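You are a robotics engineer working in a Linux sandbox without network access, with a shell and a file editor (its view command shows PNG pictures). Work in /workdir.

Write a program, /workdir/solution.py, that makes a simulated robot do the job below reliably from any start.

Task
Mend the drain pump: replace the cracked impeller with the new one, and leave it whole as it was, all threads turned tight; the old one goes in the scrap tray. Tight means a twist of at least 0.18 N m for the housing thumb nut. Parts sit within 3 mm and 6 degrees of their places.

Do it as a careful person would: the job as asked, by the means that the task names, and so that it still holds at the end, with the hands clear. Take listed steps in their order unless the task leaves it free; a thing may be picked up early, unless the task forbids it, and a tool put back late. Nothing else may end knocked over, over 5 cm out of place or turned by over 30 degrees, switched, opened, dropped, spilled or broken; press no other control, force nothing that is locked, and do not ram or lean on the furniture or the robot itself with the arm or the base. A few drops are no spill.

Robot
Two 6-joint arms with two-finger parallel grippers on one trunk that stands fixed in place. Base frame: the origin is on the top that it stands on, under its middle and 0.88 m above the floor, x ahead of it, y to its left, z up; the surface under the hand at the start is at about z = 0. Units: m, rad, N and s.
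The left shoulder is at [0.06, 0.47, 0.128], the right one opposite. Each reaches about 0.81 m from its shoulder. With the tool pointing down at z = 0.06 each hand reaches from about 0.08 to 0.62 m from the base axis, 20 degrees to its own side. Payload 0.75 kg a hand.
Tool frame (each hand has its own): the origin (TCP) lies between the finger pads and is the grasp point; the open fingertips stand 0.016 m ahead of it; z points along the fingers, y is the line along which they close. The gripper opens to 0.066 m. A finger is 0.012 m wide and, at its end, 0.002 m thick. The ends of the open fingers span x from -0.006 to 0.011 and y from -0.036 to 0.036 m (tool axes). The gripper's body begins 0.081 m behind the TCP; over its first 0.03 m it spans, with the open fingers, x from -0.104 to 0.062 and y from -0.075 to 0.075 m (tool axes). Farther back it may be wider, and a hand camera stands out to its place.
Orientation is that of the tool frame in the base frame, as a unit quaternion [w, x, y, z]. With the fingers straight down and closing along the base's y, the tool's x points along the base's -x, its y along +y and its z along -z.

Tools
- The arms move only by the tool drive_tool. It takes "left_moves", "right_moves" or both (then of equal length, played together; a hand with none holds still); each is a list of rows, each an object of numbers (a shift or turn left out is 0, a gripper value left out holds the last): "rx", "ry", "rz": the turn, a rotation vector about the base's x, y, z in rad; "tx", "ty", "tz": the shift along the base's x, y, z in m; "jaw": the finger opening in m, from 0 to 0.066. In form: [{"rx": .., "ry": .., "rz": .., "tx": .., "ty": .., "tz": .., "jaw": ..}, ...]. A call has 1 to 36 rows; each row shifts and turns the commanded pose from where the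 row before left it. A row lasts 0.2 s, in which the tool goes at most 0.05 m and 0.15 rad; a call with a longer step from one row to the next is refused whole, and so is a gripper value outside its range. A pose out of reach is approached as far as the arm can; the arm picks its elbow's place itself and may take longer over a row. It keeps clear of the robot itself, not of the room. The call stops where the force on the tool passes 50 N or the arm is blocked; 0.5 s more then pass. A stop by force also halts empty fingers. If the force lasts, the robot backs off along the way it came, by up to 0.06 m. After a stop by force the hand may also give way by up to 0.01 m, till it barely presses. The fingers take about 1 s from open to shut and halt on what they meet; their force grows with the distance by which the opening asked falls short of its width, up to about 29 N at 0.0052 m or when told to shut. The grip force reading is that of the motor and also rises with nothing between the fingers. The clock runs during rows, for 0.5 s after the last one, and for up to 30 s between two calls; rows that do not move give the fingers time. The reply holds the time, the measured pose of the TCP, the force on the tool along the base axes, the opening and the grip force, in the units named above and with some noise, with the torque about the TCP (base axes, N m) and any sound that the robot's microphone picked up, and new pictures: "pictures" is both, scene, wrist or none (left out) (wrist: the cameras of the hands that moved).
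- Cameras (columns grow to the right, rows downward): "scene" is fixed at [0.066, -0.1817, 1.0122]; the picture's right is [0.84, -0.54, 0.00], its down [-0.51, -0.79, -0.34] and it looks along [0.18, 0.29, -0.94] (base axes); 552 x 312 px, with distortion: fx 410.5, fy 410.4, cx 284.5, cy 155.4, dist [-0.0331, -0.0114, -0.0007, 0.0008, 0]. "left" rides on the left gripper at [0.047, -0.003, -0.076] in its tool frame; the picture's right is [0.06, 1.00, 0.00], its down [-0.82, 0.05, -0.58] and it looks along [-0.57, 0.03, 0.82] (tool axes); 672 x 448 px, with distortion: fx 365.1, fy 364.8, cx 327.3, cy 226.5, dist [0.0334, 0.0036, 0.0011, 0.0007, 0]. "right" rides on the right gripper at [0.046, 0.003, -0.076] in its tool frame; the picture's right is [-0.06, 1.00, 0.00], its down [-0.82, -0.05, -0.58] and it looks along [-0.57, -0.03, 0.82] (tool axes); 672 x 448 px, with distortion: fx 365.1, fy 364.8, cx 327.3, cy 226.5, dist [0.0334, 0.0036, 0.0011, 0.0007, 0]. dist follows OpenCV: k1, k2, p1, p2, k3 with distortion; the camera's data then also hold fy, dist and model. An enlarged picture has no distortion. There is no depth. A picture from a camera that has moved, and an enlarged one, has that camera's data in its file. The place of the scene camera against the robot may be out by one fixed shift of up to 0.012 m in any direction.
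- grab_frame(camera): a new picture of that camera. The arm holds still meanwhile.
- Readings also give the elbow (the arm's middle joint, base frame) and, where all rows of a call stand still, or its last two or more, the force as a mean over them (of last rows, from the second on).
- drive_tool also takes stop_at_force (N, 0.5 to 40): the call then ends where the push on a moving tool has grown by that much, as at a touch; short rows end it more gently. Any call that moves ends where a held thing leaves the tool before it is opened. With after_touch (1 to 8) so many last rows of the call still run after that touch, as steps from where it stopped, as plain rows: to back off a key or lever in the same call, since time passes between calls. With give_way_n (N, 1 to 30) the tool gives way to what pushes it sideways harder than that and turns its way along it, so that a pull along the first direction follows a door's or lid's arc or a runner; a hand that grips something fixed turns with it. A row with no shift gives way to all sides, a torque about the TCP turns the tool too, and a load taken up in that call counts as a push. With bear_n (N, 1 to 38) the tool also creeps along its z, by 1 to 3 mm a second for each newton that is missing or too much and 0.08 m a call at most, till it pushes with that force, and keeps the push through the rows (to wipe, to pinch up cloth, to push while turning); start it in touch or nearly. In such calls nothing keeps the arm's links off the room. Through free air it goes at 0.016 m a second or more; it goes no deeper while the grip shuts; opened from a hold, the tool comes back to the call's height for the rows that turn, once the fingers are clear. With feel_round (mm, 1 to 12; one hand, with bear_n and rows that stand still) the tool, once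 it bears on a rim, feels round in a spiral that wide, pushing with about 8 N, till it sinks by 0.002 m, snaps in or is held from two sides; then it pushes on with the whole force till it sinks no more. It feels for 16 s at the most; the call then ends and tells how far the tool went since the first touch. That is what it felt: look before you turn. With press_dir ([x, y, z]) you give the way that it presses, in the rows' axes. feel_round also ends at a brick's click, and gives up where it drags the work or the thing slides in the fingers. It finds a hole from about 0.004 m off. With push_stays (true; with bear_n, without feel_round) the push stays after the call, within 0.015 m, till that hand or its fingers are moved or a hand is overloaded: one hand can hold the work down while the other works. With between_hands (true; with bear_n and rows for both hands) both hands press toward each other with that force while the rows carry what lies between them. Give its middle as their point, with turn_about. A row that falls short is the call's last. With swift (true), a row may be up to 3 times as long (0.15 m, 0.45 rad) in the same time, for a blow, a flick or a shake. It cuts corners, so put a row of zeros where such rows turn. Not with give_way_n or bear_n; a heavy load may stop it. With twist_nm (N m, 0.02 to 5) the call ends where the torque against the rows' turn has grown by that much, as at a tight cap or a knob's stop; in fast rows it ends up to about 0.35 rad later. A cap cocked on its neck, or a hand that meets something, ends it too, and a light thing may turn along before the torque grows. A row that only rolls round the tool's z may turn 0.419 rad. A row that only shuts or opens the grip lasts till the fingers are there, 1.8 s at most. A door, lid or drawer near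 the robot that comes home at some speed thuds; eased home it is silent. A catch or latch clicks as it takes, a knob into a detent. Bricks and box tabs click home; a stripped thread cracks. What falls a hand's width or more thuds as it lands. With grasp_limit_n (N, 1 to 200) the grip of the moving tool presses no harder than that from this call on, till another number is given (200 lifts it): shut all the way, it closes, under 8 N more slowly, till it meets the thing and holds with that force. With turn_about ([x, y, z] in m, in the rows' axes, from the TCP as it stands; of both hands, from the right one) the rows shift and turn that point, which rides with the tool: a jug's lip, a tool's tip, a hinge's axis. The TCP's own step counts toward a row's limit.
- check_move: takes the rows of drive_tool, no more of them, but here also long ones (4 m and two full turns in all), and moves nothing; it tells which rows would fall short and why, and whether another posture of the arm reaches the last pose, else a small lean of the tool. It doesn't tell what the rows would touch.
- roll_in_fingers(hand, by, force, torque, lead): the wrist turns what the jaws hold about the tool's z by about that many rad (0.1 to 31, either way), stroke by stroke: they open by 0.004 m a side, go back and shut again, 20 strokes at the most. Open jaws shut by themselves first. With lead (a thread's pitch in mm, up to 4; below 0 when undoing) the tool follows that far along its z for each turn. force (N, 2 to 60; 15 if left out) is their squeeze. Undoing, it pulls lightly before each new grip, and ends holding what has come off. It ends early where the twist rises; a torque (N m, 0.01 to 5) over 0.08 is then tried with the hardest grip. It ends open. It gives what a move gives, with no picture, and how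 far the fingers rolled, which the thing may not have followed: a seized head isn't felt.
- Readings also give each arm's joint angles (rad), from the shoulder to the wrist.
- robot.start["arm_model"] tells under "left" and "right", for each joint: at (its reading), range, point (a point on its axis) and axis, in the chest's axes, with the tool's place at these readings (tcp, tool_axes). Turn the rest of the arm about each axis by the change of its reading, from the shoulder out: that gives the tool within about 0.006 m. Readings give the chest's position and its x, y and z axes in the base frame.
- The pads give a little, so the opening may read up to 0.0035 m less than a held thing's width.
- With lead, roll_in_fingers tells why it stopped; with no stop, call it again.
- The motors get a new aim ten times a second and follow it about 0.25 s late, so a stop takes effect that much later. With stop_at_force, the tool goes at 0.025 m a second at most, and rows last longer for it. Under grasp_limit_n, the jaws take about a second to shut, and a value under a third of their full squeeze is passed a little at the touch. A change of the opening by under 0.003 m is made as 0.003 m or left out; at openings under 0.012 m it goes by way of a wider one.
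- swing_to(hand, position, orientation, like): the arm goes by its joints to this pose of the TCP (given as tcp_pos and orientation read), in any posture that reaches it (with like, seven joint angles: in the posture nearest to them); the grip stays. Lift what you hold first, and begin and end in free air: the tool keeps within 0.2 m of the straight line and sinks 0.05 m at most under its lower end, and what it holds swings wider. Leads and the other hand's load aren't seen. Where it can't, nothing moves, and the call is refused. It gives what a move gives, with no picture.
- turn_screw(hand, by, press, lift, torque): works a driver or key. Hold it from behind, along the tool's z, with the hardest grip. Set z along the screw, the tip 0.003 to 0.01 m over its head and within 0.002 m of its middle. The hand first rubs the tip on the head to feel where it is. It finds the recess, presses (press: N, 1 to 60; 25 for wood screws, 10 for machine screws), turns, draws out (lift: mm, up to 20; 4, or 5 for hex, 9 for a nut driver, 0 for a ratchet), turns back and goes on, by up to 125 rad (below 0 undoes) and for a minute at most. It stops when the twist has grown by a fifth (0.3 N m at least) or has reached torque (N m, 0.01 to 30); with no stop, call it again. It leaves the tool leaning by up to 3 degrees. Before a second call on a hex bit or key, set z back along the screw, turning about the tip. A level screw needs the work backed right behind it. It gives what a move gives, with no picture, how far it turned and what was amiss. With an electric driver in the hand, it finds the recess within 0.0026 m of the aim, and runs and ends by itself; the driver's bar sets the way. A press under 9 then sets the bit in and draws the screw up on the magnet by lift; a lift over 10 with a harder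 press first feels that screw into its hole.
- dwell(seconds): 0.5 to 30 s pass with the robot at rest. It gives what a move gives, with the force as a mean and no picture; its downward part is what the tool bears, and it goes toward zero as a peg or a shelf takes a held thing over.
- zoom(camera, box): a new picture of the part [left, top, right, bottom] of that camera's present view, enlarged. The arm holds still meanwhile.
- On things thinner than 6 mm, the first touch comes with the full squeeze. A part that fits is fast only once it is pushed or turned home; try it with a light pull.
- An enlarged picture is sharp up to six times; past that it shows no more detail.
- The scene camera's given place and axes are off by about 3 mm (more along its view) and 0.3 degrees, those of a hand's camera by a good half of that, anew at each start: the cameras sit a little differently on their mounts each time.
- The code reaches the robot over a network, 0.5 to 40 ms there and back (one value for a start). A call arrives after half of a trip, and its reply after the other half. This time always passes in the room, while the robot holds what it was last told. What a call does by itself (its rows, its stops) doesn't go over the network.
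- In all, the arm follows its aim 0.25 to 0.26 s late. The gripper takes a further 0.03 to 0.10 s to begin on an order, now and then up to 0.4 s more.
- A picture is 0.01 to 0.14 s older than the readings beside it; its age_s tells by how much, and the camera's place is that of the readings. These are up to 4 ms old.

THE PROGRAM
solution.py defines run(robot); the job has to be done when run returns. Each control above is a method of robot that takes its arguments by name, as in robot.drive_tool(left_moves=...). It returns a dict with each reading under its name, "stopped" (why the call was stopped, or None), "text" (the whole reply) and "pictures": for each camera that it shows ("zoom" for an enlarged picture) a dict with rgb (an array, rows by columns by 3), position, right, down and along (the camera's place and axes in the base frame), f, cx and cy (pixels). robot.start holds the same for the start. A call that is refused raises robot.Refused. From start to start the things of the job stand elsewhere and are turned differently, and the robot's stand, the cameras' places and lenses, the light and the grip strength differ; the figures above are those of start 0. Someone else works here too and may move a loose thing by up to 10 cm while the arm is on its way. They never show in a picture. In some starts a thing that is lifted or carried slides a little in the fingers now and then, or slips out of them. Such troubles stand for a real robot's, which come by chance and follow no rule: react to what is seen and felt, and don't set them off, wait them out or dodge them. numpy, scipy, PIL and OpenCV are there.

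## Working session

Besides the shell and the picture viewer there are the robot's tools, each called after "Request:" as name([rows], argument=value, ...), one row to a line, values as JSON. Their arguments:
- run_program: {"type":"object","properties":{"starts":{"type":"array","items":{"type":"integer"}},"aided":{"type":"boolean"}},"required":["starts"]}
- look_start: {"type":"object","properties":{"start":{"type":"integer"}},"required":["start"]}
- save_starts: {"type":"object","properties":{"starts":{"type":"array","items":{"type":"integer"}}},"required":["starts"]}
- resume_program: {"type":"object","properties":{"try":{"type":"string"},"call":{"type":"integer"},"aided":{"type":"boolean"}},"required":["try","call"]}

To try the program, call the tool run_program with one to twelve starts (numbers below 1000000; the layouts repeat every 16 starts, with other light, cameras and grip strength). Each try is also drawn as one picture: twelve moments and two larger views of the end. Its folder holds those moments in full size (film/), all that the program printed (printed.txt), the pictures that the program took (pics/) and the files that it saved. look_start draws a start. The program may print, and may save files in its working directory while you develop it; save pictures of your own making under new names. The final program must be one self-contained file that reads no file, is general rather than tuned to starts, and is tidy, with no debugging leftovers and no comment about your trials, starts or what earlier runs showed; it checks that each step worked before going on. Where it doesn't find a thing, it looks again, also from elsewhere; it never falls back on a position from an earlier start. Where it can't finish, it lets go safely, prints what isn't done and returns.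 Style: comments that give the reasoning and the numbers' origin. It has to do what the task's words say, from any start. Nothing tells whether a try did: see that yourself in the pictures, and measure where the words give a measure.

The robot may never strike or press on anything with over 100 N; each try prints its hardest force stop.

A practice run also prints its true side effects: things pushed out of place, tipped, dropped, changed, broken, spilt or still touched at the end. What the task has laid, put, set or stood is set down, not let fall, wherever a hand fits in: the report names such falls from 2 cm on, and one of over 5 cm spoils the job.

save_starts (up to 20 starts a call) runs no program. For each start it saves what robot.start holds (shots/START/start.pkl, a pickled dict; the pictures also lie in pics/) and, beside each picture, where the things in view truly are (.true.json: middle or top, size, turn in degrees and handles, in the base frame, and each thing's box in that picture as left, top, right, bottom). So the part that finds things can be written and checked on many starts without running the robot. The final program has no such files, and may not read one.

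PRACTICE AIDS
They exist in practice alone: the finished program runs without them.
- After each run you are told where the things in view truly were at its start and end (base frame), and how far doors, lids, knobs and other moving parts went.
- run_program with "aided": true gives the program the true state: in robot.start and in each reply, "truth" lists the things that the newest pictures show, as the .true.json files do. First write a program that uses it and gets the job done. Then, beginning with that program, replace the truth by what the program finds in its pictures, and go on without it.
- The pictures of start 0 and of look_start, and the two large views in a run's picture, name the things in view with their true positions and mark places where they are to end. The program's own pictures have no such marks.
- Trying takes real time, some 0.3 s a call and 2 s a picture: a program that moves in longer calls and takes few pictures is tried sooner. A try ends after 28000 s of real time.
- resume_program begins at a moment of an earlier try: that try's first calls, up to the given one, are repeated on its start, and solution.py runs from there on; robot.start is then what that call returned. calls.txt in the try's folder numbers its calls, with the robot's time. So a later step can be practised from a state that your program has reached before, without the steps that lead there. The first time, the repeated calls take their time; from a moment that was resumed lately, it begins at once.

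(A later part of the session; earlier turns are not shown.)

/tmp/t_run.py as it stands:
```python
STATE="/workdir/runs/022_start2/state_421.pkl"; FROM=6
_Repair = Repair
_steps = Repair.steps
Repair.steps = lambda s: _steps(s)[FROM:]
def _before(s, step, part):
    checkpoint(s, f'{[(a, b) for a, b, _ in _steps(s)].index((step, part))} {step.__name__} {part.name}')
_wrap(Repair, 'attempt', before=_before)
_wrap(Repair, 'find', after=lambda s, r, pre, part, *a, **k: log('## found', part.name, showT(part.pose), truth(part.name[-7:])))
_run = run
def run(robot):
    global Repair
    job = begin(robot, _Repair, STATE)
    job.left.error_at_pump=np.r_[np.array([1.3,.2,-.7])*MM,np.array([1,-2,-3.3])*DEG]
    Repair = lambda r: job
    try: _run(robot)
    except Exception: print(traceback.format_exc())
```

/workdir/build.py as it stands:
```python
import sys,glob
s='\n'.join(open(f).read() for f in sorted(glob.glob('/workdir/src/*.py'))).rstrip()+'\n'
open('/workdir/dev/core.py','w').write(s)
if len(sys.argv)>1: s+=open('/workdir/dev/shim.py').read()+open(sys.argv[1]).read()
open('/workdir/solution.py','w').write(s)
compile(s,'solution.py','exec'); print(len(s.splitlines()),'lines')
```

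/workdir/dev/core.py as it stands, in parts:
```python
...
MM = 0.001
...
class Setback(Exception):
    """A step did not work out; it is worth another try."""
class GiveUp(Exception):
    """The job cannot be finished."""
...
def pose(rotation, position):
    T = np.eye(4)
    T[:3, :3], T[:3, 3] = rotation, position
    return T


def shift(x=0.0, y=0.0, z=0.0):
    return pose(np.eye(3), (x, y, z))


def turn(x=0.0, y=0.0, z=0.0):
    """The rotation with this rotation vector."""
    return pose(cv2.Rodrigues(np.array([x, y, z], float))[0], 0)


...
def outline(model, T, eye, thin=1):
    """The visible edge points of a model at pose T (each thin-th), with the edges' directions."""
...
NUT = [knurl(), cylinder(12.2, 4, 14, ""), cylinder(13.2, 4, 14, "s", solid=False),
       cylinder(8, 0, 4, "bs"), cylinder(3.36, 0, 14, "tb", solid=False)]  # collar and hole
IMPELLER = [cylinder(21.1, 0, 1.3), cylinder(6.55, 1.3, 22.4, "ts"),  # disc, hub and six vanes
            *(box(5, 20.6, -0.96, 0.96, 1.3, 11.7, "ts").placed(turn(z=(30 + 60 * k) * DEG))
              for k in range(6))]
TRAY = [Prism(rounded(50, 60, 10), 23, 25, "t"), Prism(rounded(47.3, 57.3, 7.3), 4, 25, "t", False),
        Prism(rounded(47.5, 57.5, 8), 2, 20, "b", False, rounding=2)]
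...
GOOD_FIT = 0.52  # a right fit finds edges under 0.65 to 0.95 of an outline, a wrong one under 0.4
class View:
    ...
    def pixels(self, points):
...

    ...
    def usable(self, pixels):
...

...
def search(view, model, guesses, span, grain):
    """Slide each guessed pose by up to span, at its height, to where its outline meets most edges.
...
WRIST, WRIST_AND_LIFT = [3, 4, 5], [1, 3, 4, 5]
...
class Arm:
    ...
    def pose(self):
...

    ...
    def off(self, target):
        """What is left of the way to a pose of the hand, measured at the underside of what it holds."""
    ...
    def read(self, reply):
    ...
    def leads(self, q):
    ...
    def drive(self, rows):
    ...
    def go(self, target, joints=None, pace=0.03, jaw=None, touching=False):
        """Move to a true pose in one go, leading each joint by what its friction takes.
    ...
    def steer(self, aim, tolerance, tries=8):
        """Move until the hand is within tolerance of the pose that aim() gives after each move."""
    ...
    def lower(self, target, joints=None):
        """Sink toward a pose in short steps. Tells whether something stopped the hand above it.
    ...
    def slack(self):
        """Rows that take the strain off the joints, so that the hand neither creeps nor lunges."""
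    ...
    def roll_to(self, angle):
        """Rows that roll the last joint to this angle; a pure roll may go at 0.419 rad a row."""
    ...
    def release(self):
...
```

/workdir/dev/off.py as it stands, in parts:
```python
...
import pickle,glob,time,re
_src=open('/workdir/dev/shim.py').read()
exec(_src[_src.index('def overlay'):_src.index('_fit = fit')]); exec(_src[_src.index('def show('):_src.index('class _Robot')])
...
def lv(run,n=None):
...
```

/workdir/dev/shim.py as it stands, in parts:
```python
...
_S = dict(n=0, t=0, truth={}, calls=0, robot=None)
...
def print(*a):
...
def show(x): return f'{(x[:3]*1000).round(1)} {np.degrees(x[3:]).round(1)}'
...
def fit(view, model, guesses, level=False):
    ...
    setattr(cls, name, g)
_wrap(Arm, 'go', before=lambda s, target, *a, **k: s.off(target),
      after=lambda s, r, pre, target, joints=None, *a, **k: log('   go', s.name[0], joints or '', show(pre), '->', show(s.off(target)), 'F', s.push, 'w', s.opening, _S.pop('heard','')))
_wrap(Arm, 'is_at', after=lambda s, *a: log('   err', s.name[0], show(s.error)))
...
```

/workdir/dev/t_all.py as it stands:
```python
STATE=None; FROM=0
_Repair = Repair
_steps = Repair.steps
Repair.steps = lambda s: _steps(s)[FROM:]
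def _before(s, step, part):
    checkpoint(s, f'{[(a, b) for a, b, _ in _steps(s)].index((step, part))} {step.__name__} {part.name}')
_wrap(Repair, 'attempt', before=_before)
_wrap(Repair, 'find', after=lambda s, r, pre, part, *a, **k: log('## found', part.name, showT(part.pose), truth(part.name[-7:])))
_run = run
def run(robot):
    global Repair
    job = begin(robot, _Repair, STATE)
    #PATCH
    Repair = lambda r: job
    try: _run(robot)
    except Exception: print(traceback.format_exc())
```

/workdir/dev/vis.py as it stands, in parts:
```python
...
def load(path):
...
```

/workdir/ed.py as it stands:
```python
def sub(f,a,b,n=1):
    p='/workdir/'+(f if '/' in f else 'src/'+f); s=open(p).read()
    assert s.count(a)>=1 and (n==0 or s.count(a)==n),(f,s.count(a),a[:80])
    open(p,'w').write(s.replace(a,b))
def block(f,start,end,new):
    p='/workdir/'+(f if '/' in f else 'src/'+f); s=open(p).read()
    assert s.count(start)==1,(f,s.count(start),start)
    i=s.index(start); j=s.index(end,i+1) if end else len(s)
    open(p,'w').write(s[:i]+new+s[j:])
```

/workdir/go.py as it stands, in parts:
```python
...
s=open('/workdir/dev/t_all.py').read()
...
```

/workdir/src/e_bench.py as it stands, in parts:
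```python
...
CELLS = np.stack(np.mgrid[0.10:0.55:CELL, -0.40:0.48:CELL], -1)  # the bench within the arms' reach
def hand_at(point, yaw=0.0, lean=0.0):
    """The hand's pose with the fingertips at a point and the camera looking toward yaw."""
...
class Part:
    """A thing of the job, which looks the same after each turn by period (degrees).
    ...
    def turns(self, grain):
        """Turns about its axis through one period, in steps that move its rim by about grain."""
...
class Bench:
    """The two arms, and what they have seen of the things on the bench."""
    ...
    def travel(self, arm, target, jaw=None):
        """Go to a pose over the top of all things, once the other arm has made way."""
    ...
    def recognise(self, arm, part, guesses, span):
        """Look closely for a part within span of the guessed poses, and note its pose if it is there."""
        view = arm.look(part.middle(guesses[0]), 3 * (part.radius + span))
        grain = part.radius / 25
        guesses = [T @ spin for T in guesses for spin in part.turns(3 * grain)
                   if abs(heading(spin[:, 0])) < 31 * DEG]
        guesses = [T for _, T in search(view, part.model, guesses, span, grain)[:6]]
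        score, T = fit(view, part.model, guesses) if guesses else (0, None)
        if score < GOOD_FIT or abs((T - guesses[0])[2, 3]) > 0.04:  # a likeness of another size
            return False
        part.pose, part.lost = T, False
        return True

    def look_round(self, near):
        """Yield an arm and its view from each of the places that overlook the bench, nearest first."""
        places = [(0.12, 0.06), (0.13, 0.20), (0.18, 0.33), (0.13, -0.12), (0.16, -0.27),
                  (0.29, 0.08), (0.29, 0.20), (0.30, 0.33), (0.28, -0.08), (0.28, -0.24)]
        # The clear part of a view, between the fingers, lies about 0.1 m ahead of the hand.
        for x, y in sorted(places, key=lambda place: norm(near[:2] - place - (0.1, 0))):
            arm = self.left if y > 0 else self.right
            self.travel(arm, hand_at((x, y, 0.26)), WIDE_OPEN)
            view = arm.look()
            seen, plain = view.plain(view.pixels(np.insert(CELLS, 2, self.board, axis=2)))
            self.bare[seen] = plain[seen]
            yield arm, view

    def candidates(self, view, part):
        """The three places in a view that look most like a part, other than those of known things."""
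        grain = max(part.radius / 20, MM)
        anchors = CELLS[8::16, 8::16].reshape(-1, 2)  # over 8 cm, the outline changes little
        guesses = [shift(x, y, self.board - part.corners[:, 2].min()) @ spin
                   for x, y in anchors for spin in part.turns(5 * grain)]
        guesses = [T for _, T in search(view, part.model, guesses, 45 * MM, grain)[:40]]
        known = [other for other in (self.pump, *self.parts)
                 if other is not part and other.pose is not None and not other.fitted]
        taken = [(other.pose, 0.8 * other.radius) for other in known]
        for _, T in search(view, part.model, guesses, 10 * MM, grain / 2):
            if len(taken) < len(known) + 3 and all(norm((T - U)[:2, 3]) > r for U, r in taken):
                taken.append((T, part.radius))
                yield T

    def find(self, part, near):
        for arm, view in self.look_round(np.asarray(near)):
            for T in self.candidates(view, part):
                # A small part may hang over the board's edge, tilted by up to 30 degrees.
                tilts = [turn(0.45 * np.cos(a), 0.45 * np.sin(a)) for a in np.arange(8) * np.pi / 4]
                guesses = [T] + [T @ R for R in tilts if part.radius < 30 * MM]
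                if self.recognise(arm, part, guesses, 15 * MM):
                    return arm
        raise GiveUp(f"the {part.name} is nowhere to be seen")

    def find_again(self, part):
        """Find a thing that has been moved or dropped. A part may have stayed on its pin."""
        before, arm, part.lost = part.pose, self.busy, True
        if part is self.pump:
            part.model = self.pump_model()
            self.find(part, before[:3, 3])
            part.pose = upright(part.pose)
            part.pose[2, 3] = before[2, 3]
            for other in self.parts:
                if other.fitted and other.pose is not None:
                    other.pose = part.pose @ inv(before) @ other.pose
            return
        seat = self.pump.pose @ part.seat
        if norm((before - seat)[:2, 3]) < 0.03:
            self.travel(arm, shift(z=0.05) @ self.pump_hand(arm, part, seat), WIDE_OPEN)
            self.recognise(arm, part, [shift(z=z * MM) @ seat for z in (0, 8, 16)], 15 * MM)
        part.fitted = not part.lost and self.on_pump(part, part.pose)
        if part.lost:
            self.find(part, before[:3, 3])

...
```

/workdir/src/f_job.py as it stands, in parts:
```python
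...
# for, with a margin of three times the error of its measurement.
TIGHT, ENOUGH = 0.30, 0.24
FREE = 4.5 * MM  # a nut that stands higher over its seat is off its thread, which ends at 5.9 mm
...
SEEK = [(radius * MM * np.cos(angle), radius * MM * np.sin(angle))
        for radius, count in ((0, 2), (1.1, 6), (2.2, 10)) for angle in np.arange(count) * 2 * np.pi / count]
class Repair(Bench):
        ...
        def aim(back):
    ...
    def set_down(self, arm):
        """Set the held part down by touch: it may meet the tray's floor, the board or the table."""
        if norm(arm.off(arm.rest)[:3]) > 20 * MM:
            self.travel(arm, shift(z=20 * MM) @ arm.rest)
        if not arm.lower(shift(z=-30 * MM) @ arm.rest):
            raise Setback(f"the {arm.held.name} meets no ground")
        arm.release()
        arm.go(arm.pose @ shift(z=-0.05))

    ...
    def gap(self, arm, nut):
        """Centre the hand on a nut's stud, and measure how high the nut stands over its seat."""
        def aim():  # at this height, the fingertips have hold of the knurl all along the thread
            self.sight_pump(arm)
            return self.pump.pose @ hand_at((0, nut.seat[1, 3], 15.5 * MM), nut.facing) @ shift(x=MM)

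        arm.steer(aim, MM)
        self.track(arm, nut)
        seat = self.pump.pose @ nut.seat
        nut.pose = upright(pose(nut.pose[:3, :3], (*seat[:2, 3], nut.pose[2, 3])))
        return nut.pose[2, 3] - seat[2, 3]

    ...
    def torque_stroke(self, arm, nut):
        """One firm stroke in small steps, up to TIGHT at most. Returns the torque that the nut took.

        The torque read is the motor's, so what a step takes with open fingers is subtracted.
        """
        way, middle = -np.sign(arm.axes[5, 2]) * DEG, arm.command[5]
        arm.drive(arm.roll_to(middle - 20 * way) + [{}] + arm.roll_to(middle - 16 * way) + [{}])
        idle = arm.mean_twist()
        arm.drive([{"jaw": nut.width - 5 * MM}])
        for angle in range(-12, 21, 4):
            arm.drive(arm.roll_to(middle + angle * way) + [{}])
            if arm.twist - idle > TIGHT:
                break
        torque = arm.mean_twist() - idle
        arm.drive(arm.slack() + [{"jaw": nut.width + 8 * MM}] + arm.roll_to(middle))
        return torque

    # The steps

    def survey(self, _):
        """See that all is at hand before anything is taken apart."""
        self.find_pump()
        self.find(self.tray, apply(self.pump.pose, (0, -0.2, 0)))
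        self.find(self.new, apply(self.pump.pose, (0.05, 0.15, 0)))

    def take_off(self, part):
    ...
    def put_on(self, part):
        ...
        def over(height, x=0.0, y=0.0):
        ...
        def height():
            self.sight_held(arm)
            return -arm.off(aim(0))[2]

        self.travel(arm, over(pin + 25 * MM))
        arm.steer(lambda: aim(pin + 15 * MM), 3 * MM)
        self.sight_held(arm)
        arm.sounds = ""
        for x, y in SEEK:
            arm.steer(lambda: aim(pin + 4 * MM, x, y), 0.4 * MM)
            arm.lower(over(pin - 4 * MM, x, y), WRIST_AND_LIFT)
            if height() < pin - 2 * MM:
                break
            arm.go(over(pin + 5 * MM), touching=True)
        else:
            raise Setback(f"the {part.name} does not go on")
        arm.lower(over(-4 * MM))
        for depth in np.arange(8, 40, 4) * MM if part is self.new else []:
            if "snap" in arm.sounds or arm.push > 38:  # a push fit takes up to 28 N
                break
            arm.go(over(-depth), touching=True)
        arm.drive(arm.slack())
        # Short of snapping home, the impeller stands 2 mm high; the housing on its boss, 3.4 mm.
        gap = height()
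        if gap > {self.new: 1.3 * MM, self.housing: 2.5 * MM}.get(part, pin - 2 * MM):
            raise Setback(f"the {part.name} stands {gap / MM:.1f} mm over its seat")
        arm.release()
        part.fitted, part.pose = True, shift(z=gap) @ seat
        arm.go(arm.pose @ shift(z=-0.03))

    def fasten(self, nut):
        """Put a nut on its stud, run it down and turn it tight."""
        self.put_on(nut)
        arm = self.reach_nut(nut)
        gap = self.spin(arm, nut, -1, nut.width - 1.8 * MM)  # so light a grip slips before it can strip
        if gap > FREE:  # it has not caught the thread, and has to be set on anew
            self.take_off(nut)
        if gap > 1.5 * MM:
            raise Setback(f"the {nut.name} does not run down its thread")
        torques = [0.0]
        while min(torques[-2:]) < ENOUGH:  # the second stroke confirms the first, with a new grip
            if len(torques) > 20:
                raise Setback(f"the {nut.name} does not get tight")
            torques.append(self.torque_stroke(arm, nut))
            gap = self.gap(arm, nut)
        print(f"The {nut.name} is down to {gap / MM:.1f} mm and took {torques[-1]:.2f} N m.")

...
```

View /tmp/m.png

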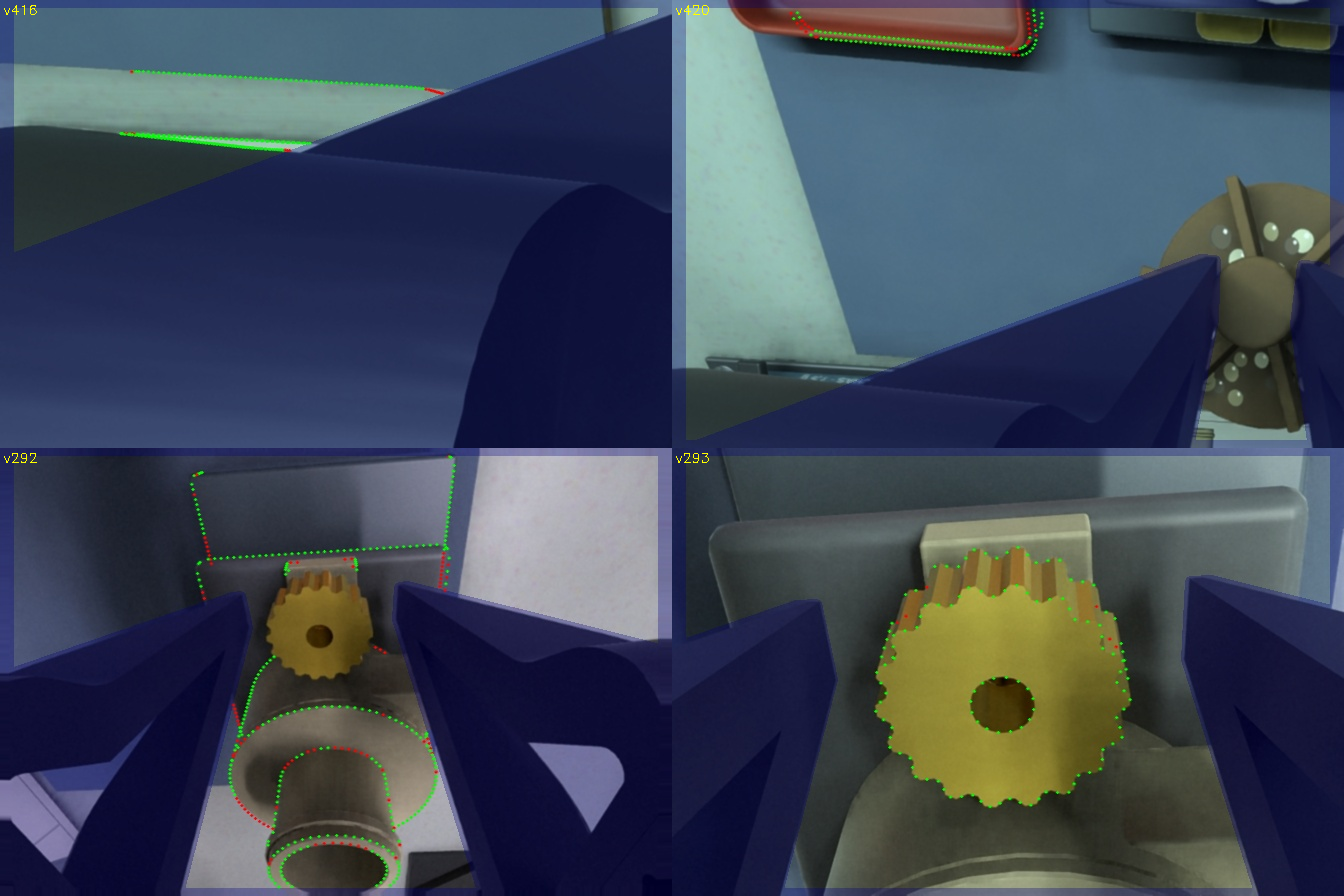

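```bash
cd /workdir && python3 - <<'E'
from ed import *
block('e_bench.py','''        score, T = fit(view, part.model, guesses) if guesses else (0, None)''','    def look_round','''        score, T = fit(view, part.model, guesses) if guesses else (0, None)
        if score < GOOD_FIT or abs((T - guesses[0])[2, 3]) > 0.04:  # or a likeness of another size
            return False
        if view.usable(view.pixels(outline(part.model, T, view.T[:3, 3])[0])).mean() < 0.35:
            return False  # a sliver of outline fits almost anywhere
        part.pose, part.lost = T, False
        return True

''')
block('e_bench.py','    def candidates(','    def find_again','''    def candidates(self, view, part):
        """The four places in a view that look most like a part."""
        grain = max(part.radius / 20, MM)
        anchors = CELLS[8::16, 8::16].reshape(-1, 2)  # over 8 cm, the outline changes little
        guesses = [shift(x, y, self.board - part.corners[:, 2].min()) @ spin
                   for x, y in anchors for spin in part.turns(5 * grain)]
        guesses = [T for _, T in search(view, part.model, guesses, 45 * MM, grain)[:40]]
        places = []
        for _, T in search(view, part.model, guesses, 10 * MM, grain / 2):
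            if T[0, 3] < CELLS[-1, 0, 0] and all(norm((T - U)[:2, 3]) > part.radius for U in places):
                places.append(T)
        return places[:4]

    def confirm(self, arm, part):
        """Whether what was just seen is neither the part's twin nor a picture on the leaflet.

        A picture stands nearer or farther than its size suggests, so it shifts as the hand moves.
        """
        x, y, _ = place = part.pose[:3, 3]
        part.lost = True
        if any(norm(twin.pose[:3, 3] - place) < 1.5 * part.radius for twin in self.parts
               if twin.model is part.model and twin is not part and twin.pose is not None):
            return False
        self.travel(arm, hand_at((min(x - 0.04, 0.44), y, self.board + 0.18)))
        return self.recognise(arm, part, [part.pose], 20 * MM)

    def find(self, part, near):
        """Search the bench for a thing. Returns the arm that then has it in view."""
        for arm, view in self.look_round(np.asarray(near)):
            for T in self.candidates(view, part):
                # A small part may hang over the board's edge, tilted by up to 30 degrees.
                tilts = [turn(0.45 * np.cos(a), 0.45 * np.sin(a)) for a in np.arange(8) * np.pi / 4]
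                guesses = [T] + [T @ R for R in tilts if part.radius < 30 * MM]
                if self.recognise(arm, part, guesses, 15 * MM) and self.confirm(arm, part):
                    return arm
        raise GiveUp(f"the {part.name} is nowhere to be seen")

''')
block('f_job.py','''        for angle in range(-12, 21, 4):''','    # The steps','''        for angle in range(-13, 21, 3):
            arm.drive(arm.roll_to(middle + angle * way))
            torque = arm.twist - idle  # read at once: it fades within a second, as the pads creep
            if torque > TIGHT:
                break
        arm.drive(arm.slack() + [{"jaw": nut.width + 8 * MM}] + arm.roll_to(middle))
        return torque

''')
block('f_job.py','''        for x, y in SEEK:''','''        arm.release()
        part.fitted, part.pose''','''        for x, y in SEEK:
            arm.steer(lambda: aim(pin + 4 * MM, x, y), (0.8 if is_nut else 0.4) * MM)
            arm.lower(over(pin - 6 * MM, x, y), WRIST_AND_LIFT)
            gap = height()
            if gap < pin - (1.4 if is_nut else 3.5) * MM:  # a nut sinks by 3.3 mm only
                break
            arm.go(over(pin + 5 * MM), touching=True)
        else:
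            raise Setback(f"the {part.name} does not go on")
        if not is_nut:
            arm.lower(over(-4 * MM))
            if part is self.new and height() < 4.5 * MM:  # its last 2 mm take up to 28 N
                for depth in np.arange(8, 44, 4) * MM:
                    if "snap" not in arm.sounds and arm.push < 38:
                        arm.go(over(-depth), touching=True)
            arm.drive(arm.slack())
            gap = height()
            if gap > (1.3 if part is self.new and "snap" not in arm.sounds else 4.5) * MM:
                raise Setback(f"the {part.name} stands {gap / MM:.1f} mm over its seat")
''')
sub('f_job.py','''        seat = self.pump.pose @ part.seat
        pin =''','''        seat, is_nut = self.pump.pose @ part.seat, part in self.nuts
        pin =''')
sub('f_job.py','if gap > 1.5 * MM:','if gap > 2.5 * MM:')
sub('f_job.py','TIGHT, ENOUGH = 0.30, 0.24','TIGHT, ENOUGH = 0.31, 0.26')
sub('f_job.py','''        arm.steer(aim, MM)
''','''        arm.steer(aim, 1.3 * MM)
''')
sub('dev/shim.py','''before=lambda s, target, *a, **k: s.off(target),''','''before=lambda s, target, *a, **k: (s.off(target), s.q),''')
sub('dev/shim.py','''show(pre), '->', show(s.off(target)), 'F', s.push, 'w', s.opening, _S.pop('heard','')))''','''show(pre[0]), '->', show(s.off(target)), 'F', s.push, 'w', s.opening, '| dq', ((s.q-pre[1])*1e3).round(1), 'c-q', ((s.command-s.q)*1e3).round(1), 'leads', *(s.leads(s.q)*1e3).round(1), 'q', s.q.round(3), 'touch'*k.get('touching',0)))''')
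E
python3 go.py; cat > /tmp/a.py <<'E'
exec(open('/workdir/dev/off.py').read())
b=Bench.__new__(Bench)
parts={'new impeller':Part('n',IMPELLER,60),'scrap tray':Part('t',TRAY,180),'housing thumb nut':Part('t',NUT,20)}
for f in sorted(glob.glob('/workdir/runs/022*/v*.pkl')):
    d=pickle.load(open(f,'rb'))
    if 'name' in d or d['pic'].get('dist') is None: continue
    v=lv(f); b.board=[t['centre'][2] for t in d['truth'] if 'motor' in t['name']]
    if not b.board: continue
    b.board=b.board[0]-.052; out=[]
    for t in d['truth']:
        c=np.array(t['centre'])
        if t['name'] in parts and c[2]<.04 and v.usable(v.pixels([c]))[0]:
            t0=time.time(); cs=b.candidates(v,parts[t['name']])
            out.append((t['name'][-4:],[i for i,T in enumerate(cs) if norm(T[:2,3]-c[:2])<.03],round(time.time()-t0,1)))
    print(f[14:],out)
E
python3 /tmp/a.py
```

```text
1407 lines
022_start1/v003.pkl [('ller', [0], 1.0)]
022_start1/v008.pkl [('tray', [0], 0.9)]
022_start1/v010.pkl [('ller', [0], 1.0)]
022_start1/v051.pkl [('ller', [0], 0.9)]
022_start1/v052.pkl []
022_start1/v109.pkl []
022_start1/v110.pkl [('tray', [0], 0.9)]
022_start1/v116.pkl [('ller', [0], 0.9), (' nut', [1], 0.2)]
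022_start1/v117.pkl [(' nut', [0], 0.2)]
022_start1/v123.pkl [(' nut', [0], 0.3), ('tray', [0], 0.9)]
022_start10/v003.pkl []
022_start10/v008.pkl [('tray', [0], 0.8)]
022_start10/v010.pkl [('ller', [1], 0.9)]
022_start10/v014.pkl [('ller', [1], 0.8)]
022_start10/v018.pkl [('ller', [0], 0.8)]
022_start10/v061.pkl []
022_start10/v062.pkl [('ller', [2], 1.0)]
022_start10/v108.pkl [('tray', [0], 0.7)]
022_start10/v109.pkl [('tray', [0], 0.8)]
022_start10/v117.pkl [('ller', [0], 0.6), (' nut', [0], 0.1)]
022_start10/v118.pkl [('ller', [1], 1.1), (' nut', [0], 0.1)]
022_start10/v124.pkl [('tray', [0], 0.8)]
022_start10/v133.pkl [('ller', [2], 1.0), (' nut', [0], 0.2)]
022_start10/v137.pkl [('ller', [], 1.0), (' nut', [1], 0.2)]
022_start10/v141.pkl [('ller', [0], 0.9), (' nut', [0], 0.2)]
022_start10/v144.pkl [('ller', [3], 0.9), (' nut', [0], 0.2)]
022_start10/v148.pkl [('ller', [], 0.9), (' nut', [1], 0.2)]
022_start10/v152.pkl [('ller', [0], 0.9), (' nut', [0], 0.2)]
022_start2/v003.pkl [('ller', [], 1.2)]
022_start2/v008.pkl [('tray', [0], 1.0)]
022_start2/v010.pkl [('ller', [0], 1.1), ('tray', [], 0.8)]
022_start2/v053.pkl []
022_start2/v054.pkl [('ller', [0], 0.7)]
022_start2/v121.pkl [('tray', [0], 0.9)]
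022_start2/v122.pkl [('ller', [0], 1.0)]
022_start2/v130.pkl [(' nut', [0], 0.3)]
022_start2/v131.pkl [('ller', [0], 0.8), (' nut', [0], 0.1)]
022_start2/v137.pkl [(' nut', [1], 0.3), ('tray', [0], 0.8)]
022_start7/v003.pkl [('ller', [0], 1.3)]
022_start7/v008.pkl [('tray', [0], 1.0)]
022_start7/v010.pkl [('ller', [0], 1.0)]
022_start7/v051.pkl [('ller', [0], 0.9)]
022_start7/v052.pkl []
022_start7/v101.pkl [('tray', [0], 0.8)]
022_start7/v102.pkl []
022_start7/v109.pkl [('ller', [0], 1.0), (' nut', [0], 0.2)]
022_start7/v110.pkl [(' nut', [0], 0.3)]
022_start7/v118.pkl [('tray', [0], 1.0)]
```

```bash
cd /workdir && grep -E "fit .* imp|## new|SETBACK" runs/022_start10/log.txt | cut -c1-140 | head -24; cat > /tmp/a.py <<'E'
exec(open('/workdir/dev/off.py').read())
for n in (19,132,141):
    v=lv('022_start10',n); print(n,[(t['centre'],t['yaw'],t['tilt']) for t in v.d['truth'] if 'new' in t['name']])
E
python3 /tmp/a.py; cd runs/022_start10; python3 ../../mont.py /tmp/m.png 2 1 v012.jpg v016.jpg v019.jpg v132.jpg
```

```text
[18 40]   fit v011 imp 0.21 [599.  102.5  10.1] yaw -19.5 tilt 5.2  0.1s
[19 40]   fit v012 imp 0.24 [554.   24.3 -15.3] yaw -18.4 tilt 23.0  0.1s
[20 40]   fit v013 imp 0.27 [580.8  37.3  12.5] yaw -9.7 tilt 21.4  0.1s
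[23 44]   fit v015 imp 0.23 [606.9  94.9 -11. ] yaw -29.6 tilt 31.7  0.1s
[24 44]   fit v016 imp 0.32 [583.2 203.    8.3] yaw 12.4 tilt 25.2  0.1s
[25 44]   fit v017 imp 0.31 [565.5  80.1  10.6] yaw -14.5 tilt 25.4  0.1s
[28 48]   fit v019 imp 0.23 [528.9 507.3  22.5] yaw -43.2 tilt 32.4  0.1s
[29 48]   fit v020 imp 0.73 [260.2 201.2   5.7] yaw 10.6 tilt 29.0  0.1s
[29 48] ## new [260.2 201.2   5.7] yaw 10.6 tilt 29.0 [('new impeller', [0.272, 0.214, 0.017], -141.0, 29)]
[329 688]   fit v131 imp 0.90 [ 246.9 -109.8   18.2] yaw -30.2 tilt 1.0  0.1s
[335 700]   fit v132 imp 0.16 [258.  187.9  13. ] yaw -1.6 tilt 38.9  0.1s
[335 700] ## SETBACK the new impeller is not where it was
[340 706]   fit v134 imp 0.22 [566.2 117.7  28.9] yaw 7.5 tilt 11.1  0.1s
[341 706]   fit v135 imp 0.25 [549.6  19.6 -13.5] yaw 45.6 tilt 23.2  0.1s
[342 706]   fit v136 imp 0.25 [480.1  52.2   6.9] yaw 21.1 tilt 28.1  0.1s
[345 711]   fit v138 imp 0.21 [564.4 119.7  21.2] yaw -19.1 tilt 5.5  0.1s
[346 711]   fit v139 imp 0.32 [566.8  74.4   4.3] yaw -6.0 tilt 26.3  0.1s
[347 711]   fit v140 imp 0.21 [549.5 176.   11.6] yaw -1.9 tilt 26.1  0.1s
[350 715]   fit v142 imp 0.73 [258.1 199.6   6.3] yaw 10.6 tilt 28.6  0.1s
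[353 722]   fit v143 imp 0.12 [265.5 175.4  -2.1] yaw 15.5 tilt 21.4  0.1s
[353 722] ## SETBACK the new impeller is not where it was
[358 728]   fit v145 imp 0.21 [598.4  97.5   9.4] yaw -16.7 tilt 5.5  0.1s
[359 728]   fit v146 imp 0.23 [551.   20.1 -14.1] yaw 46.6 tilt 23.2  0.1s
[360 728]   fit v147 imp 0.40 [564.3 172.6  11. ] yaw 34.7 tilt 36.3  0.1s
19 [([0.272, 0.214, 0.017], -141.0, 29)]
132 [([0.272, 0.214, 0.017], -140.0, 29)]
141 [([0.272, 0.214, 0.017], -140.0, 29)]
```

View /tmp/m.png

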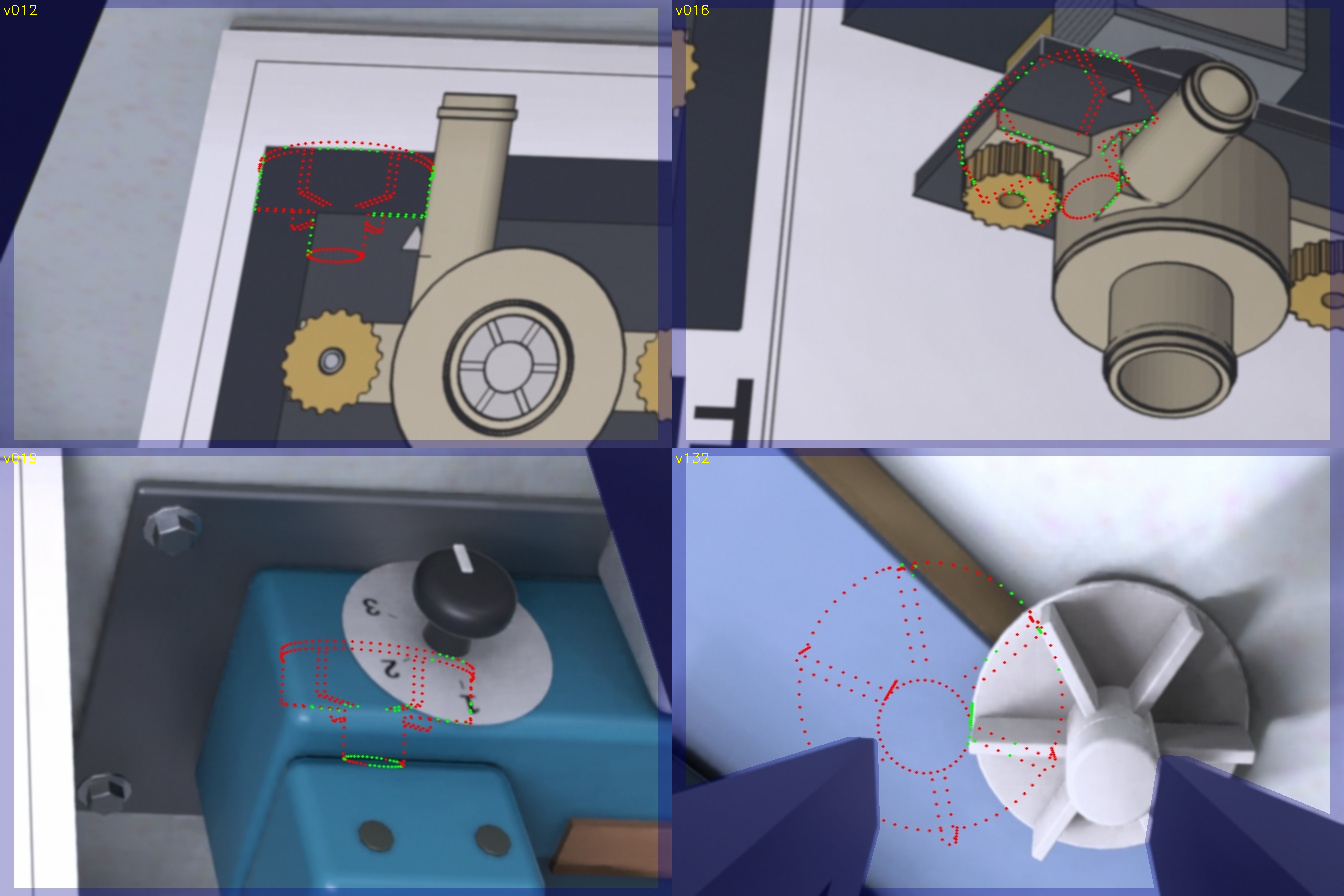

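```bash
cd /workdir && python3 go.py
```

```text
1407 lines
```

Request:
run_program(starts=[16,17,19,20,21,22,10,27,28,29,30,31], aided=true)

```text
start 16: the program ran to its end; ended at 2311 s after 1962 calls; force stops 0; side effects: none; picture: runs/025_start16/film.png
truly, at the start (base frame, m): pump housing middle [0.23, 0.055, 0.125], turned -90.0 degrees; new impeller middle [0.435, 0.214, 0.021], turned -155.0 degrees; housing thumb nut middle [0.25, 0.102, 0.108], turned -90.0 degrees; housing thumb nut middle [0.25, 0.008, 0.108], turned -90.0 degrees; drainer scrap top [0.265, -0.105, 0.016], turned -90.0 degrees; scrap tray middle [0.265, -0.105, 0.024], turned -90.0 degrees; drain pump motor middle [0.25, 0.055, 0.064], turned -90.0 degrees; order card middle [0.46, 0.036, 0.541], turned -180.0 degrees; drain pump work board middle [0.335, 0.016, 0.006], turned -90.0 degrees; counter zero key middle [0.507, -0.192, 0.033], slid to -0.0 (shut 0.0, open 0.003); bag of socks middle [0.569, 0.211, 0.548]; token counter switch middle [0.5, -0.227, 0.029], turned to -0.0 degrees (shut 0.0, open 40.0); drain pump leaflet middle [0.605, 0.186, 0.133], turned -90.0 degrees; token counter weighing pan middle [0.585, -0.174, 0.085], slid to 0.0 (shut -0.002, open 0.024); face towel middle [0.557, 0.453, 0.543], its own corners [[0.413, 0.602, 0.543], [0.407, 0.33, 0.543], [0.683, 0.316, 0.543], [0.69, 0.587, 0.543]], 100% lying open; peg tray middle [0.615, 0.061, 0.555], turned -90.0 degrees
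truly, at the end (base frame, m): pump housing middle [0.228, 0.057, 0.125], turned -91.0 degrees; housing thumb nut middle [0.25, 0.102, 0.108], turned 178.0 degrees; housing thumb nut middle [0.248, 0.008, 0.108], turned 59.0 degrees; cracked impeller middle [0.265, -0.104, 0.027], turned -161.0 degrees; drainer scrap top [0.265, -0.104, 0.016], turned -90.0 degrees; wash card middle [0.246, -0.535, 0.001], turned -175.0 degrees; ticket printer switch middle [0.475, -0.516, 0.078], turned to 40.0 degrees (shut 0.0, open 40.0); wash card middle [0.376, -0.524, 0.001], turned -98.0 degrees; print key middle [0.518, -0.474, 0.098], slid to -0.0 (shut 0.0, open 0.003); token counter switch middle [0.5, -0.227, 0.029], turned to -0.0 degrees (shut 0.0, open 40.0); scrap tray middle [0.265, -0.104, 0.024], turned -90.0 degrees; ticket printer lid middle [0.593, -0.474, 0.101], turned to -0.0 degrees (shut 0.0, open 100.0); counter zero key middle [0.507, -0.192, 0.033], slid to -0.0 (shut 0.0, open 0.003); ticket roll middle [0.594, -0.474, 0.063], turned 90.0 degrees; drain pump motor middle [0.249, 0.055, 0.064], turned -91.0 degrees; token counter weighing pan middle [0.585, -0.174, 0.085], slid to 0.0 (shut -0.002, open 0.024)
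truly, parts that move: counter zero key slides from 0 (shut) to 3 (open) mm: -0 at the start, -0 to -0 on the way, -0 at the end; token counter switch turns from 0 (shut) to 40 (open) degrees: -0 at the start, -0 to -0 on the way, -0 at the end; token counter weighing pan slides from -2 (shut) to 24 (open) mm: 0 at the start, 0 to 0 on the way, 0 at the end; ticket printer lid turns from 0 (shut) to 100 (open) degrees: -0 at the start, -0 to -0 on the way, -0 at the end; ticket printer switch turns from 0 (shut) to 40 (open) degrees: 40 at the start, 40 to 40 on the way, 40 at the end; sealer time dial turns from 0 (shut) to 180 (open) degrees: 180 at the start, 180 to 180 on the way, 180 at the end; sealer arm turns from 0 (shut) to 20 (open) degrees: -0 at the start, -0 to -0 on the way, -0 at the end; print key slides from 0 (shut) to 3 (open) mm: -0 at the start, -0 to -0 on the way, -0 at the end
Setback: the left thumb nut is not where it was.
The left thumb nut is down to 0.7 mm and took 0.27 N m.
Setback: the right thumb nut does not get tight.
Setback: a stop (stopped in row 1 (right hand): the held thing left the tool; the commanded pose is now the measured one).
Setback: a stop (stopped in row 1 (right hand): the held thing left the tool; the commanded pose is now the measured one).
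The right thumb nut is down to -0.1 mm and took 0.32 N m.
The pump is mended.

start 17: the program ran to its end; ended at 1522 s after 956 calls; force stops 0; side effects: none; picture: runs/025_start17/film.png
truly, at the start (base frame, m): pump housing middle [0.237, 0.058, 0.12], turned -92.0 degrees; new impeller middle [0.454, 0.19, 0.019], turned 131.0 degrees; housing thumb nut middle [0.26, 0.104, 0.103], turned -92.0 degrees; housing thumb nut middle [0.256, 0.01, 0.103], turned -92.0 degrees; cracked impeller middle [0.258, 0.057, 0.108], turned -92.0 degrees; drainer scrap top [0.266, -0.103, 0.011], turned -92.0 degrees; scrap tray middle [0.266, -0.103, 0.02], turned -92.0 degrees; drain pump motor middle [0.258, 0.057, 0.059], turned -92.0 degrees; order card middle [0.467, 0.028, 0.536], turned 178.0 degrees; drain pump work board middle [0.341, 0.014, 0.001], turned -92.0 degrees; sponge middle [0.473, -0.105, 0.551]; bag of socks middle [0.583, 0.199, 0.543]; clothes peg middle [0.557, 0.049, 0.544], turned -90.0 degrees; counter zero key middle [0.504, -0.201, 0.028], slid to -0.0 (shut 0.0, open 0.003); drain pump leaflet middle [0.618, 0.172, 0.128], turned -92.0 degrees; clothes peg jaw middle [0.574, 0.054, 0.544], turned to -0.0 degrees (shut 0.0, open 16.0)
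truly, at the end (base frame, m): pump housing middle [0.28, 0.055, 0.12], turned 86.0 degrees; new impeller middle [0.259, 0.056, 0.108], turned -95.0 degrees; housing thumb nut middle [0.262, 0.103, 0.103], turned 149.0 degrees; housing thumb nut middle [0.256, 0.009, 0.103], turned -123.0 degrees; cracked impeller middle [0.263, -0.106, 0.023], turned 31.0 degrees; drainer scrap top [0.266, -0.103, 0.011], turned -92.0 degrees; ticket printer switch middle [0.458, -0.524, 0.073], turned to 40.0 degrees (shut 0.0, open 40.0); wash card middle [0.228, -0.532, -0.004], turned -177.0 degrees; print key middle [0.502, -0.484, 0.093], slid to -0.0 (shut 0.0, open 0.003); wash card middle [0.358, -0.528, -0.004], turned -100.0 degrees; token counter switch middle [0.495, -0.236, 0.024], turned to -0.0 degrees (shut 0.0, open 40.0); ticket printer lid middle [0.577, -0.487, 0.096], turned to -0.0 degrees (shut 0.0, open 100.0); scrap tray middle [0.266, -0.103, 0.02], turned -92.0 degrees; counter zero key middle [0.504, -0.201, 0.028], slid to -0.0 (shut 0.0, open 0.003); ticket roll middle [0.578, -0.487, 0.059], turned 88.0 degrees; drain pump motor middle [0.259, 0.056, 0.059], turned -94.0 degrees
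truly, parts that move: counter zero key slides from 0 (shut) to 3 (open) mm: -0 at the start, -0 to -0 on the way, -0 at the end; clothes peg jaw turns from 0 (shut) to 16 (open) degrees: -0 at the start, -0 to -0 on the way, -0 at the end; ticket printer switch turns from 0 (shut) to 40 (open) degrees: 40 at the start, 40 to 40 on the way, 40 at the end; print key slides from 0 (shut) to 3 (open) mm: -0 at the start, -0 to -0 on the way, -0 at the end; token counter switch turns from 0 (shut) to 40 (open) degrees: -0 at the start, -0 to -0 on the way, -0 at the end; ticket printer lid turns from 0 (shut) to 100 (open) degrees: -0 at the start, -0 to -0 on the way, -0 at the end; token counter weighing pan slides from -2 (shut) to 24 (open) mm: 0 at the start, 0 to 0 on the way, 0 at the end; sealer time dial turns from 0 (shut) to 180 (open) degrees: 120 at the start, 120 to 120 on the way, 120 at the end
Setback: the left thumb nut slipped out.
Setback: the housing slipped out.
The left thumb nut is down to 0.1 mm and took 0.32 N m.
The right thumb nut is down to 0.8 mm and took 0.33 N m.
The pump is mended.

start 19: the program ran to its end; ended at 1597 s after 879 calls; force stops 0; side effects: none; picture: runs/025_start19/film.png
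truly, at the start (base frame, m): pump housing middle [0.231, 0.069, 0.12], turned -87.0 degrees; new impeller middle [0.28, 0.191, 0.019], turned -46.0 degrees; housing thumb nut middle [0.248, 0.117, 0.103], turned -87.0 degrees; housing thumb nut middle [0.253, 0.023, 0.103], turned -87.0 degrees; cracked impeller middle [0.251, 0.07, 0.108], turned -87.0 degrees; drainer scrap top [0.274, -0.089, 0.011], turned -87.0 degrees; ticket printer switch middle [0.506, -0.489, 0.073], turned to 40.0 degrees (shut 0.0, open 40.0); wash card middle [0.277, -0.519, -0.004], turned -172.0 degrees; print key middle [0.546, -0.445, 0.094], slid to -0.0 (shut 0.0, open 0.003); drain pump motor middle [0.251, 0.07, 0.059], turned -87.0 degrees; bag of socks middle [0.561, 0.242, 0.543]; wash card middle [0.407, -0.503, -0.004], turned -95.0 degrees; order card middle [0.462, 0.061, 0.537], turned -177.0 degrees; drain pump leaflet middle [0.598, 0.219, 0.128], turned -87.0 degrees; face towel middle [0.537, 0.483, 0.538], its own corners [[0.386, 0.624, 0.538], [0.394, 0.353, 0.538], [0.67, 0.353, 0.538], [0.663, 0.624, 0.538]], 100% lying open; drain pump work board middle [0.338, 0.035, 0.001], turned -87.0 degrees
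truly, at the end (base frame, m): pump housing middle [0.228, 0.064, 0.12], turned -87.0 degrees; new impeller middle [0.248, 0.065, 0.108], turned 154.0 degrees; housing thumb nut middle [0.245, 0.111, 0.103], turned 163.0 degrees; housing thumb nut middle [0.251, 0.018, 0.103], turned -119.0 degrees; cracked impeller middle [0.272, -0.088, 0.023], turned 0.0 degrees; drainer scrap top [0.274, -0.089, 0.011], turned -87.0 degrees; wash card middle [0.277, -0.519, -0.004], turned -172.0 degrees; wash card middle [0.407, -0.503, -0.004], turned -95.0 degrees; ticket printer switch middle [0.506, -0.489, 0.073], turned to 40.0 degrees (shut 0.0, open 40.0); print key middle [0.546, -0.445, 0.094], slid to -0.0 (shut 0.0, open 0.003); scrap tray middle [0.274, -0.089, 0.02], turned -87.0 degrees; sealer time dial middle [0.517, 0.555, 0.022], turned to -0.0 degrees (shut 0.0, open 180.0); drain pump motor middle [0.248, 0.065, 0.059], turned -86.0 degrees; token counter switch middle [0.515, -0.199, 0.024], turned to -0.0 degrees (shut 0.0, open 40.0); ticket printer lid middle [0.621, -0.441, 0.096], turned to -0.0 degrees (shut 0.0, open 100.0); drain pump leaflet middle [0.598, 0.219, 0.128], turned -87.0 degrees
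truly, parts that move: ticket printer switch turns from 0 (shut) to 40 (open) degrees: 40 at the start, 40 to 40 on the way, 40 at the end; print key slides from 0 (shut) to 3 (open) mm: -0 at the start, -0 to -0 on the way, -0 at the end; token counter switch turns from 0 (shut) to 40 (open) degrees: -0 at the start, -0 to -0 on the way, -0 at the end; ticket printer lid turns from 0 (shut) to 100 (open) degrees: -0 at the start, -0 to -0 on the way, -0 at the end; counter zero key slides from 0 (shut) to 3 (open) mm: -0 at the start, -0 to -0 on the way, -0 at the end; sealer time dial turns from 0 (shut) to 180 (open) degrees: -0 at the start, -0 to -0 on the way, -0 at the end; token counter weighing pan slides from -2 (shut) to 24 (open) mm: 0 at the start, 0 to 0 on the way, 0 at the end
Setback: the left thumb nut does not come loose.
The left thumb nut is down to -0.3 mm and took 0.40 N m.
The right thumb nut is down to 0.8 mm and took 0.36 N m.
The pump is mended.

start 20: the program ran to its end; ended at 1114 s after 707 calls; force stops 0; side effects: none; picture: runs/025_start20/film.png
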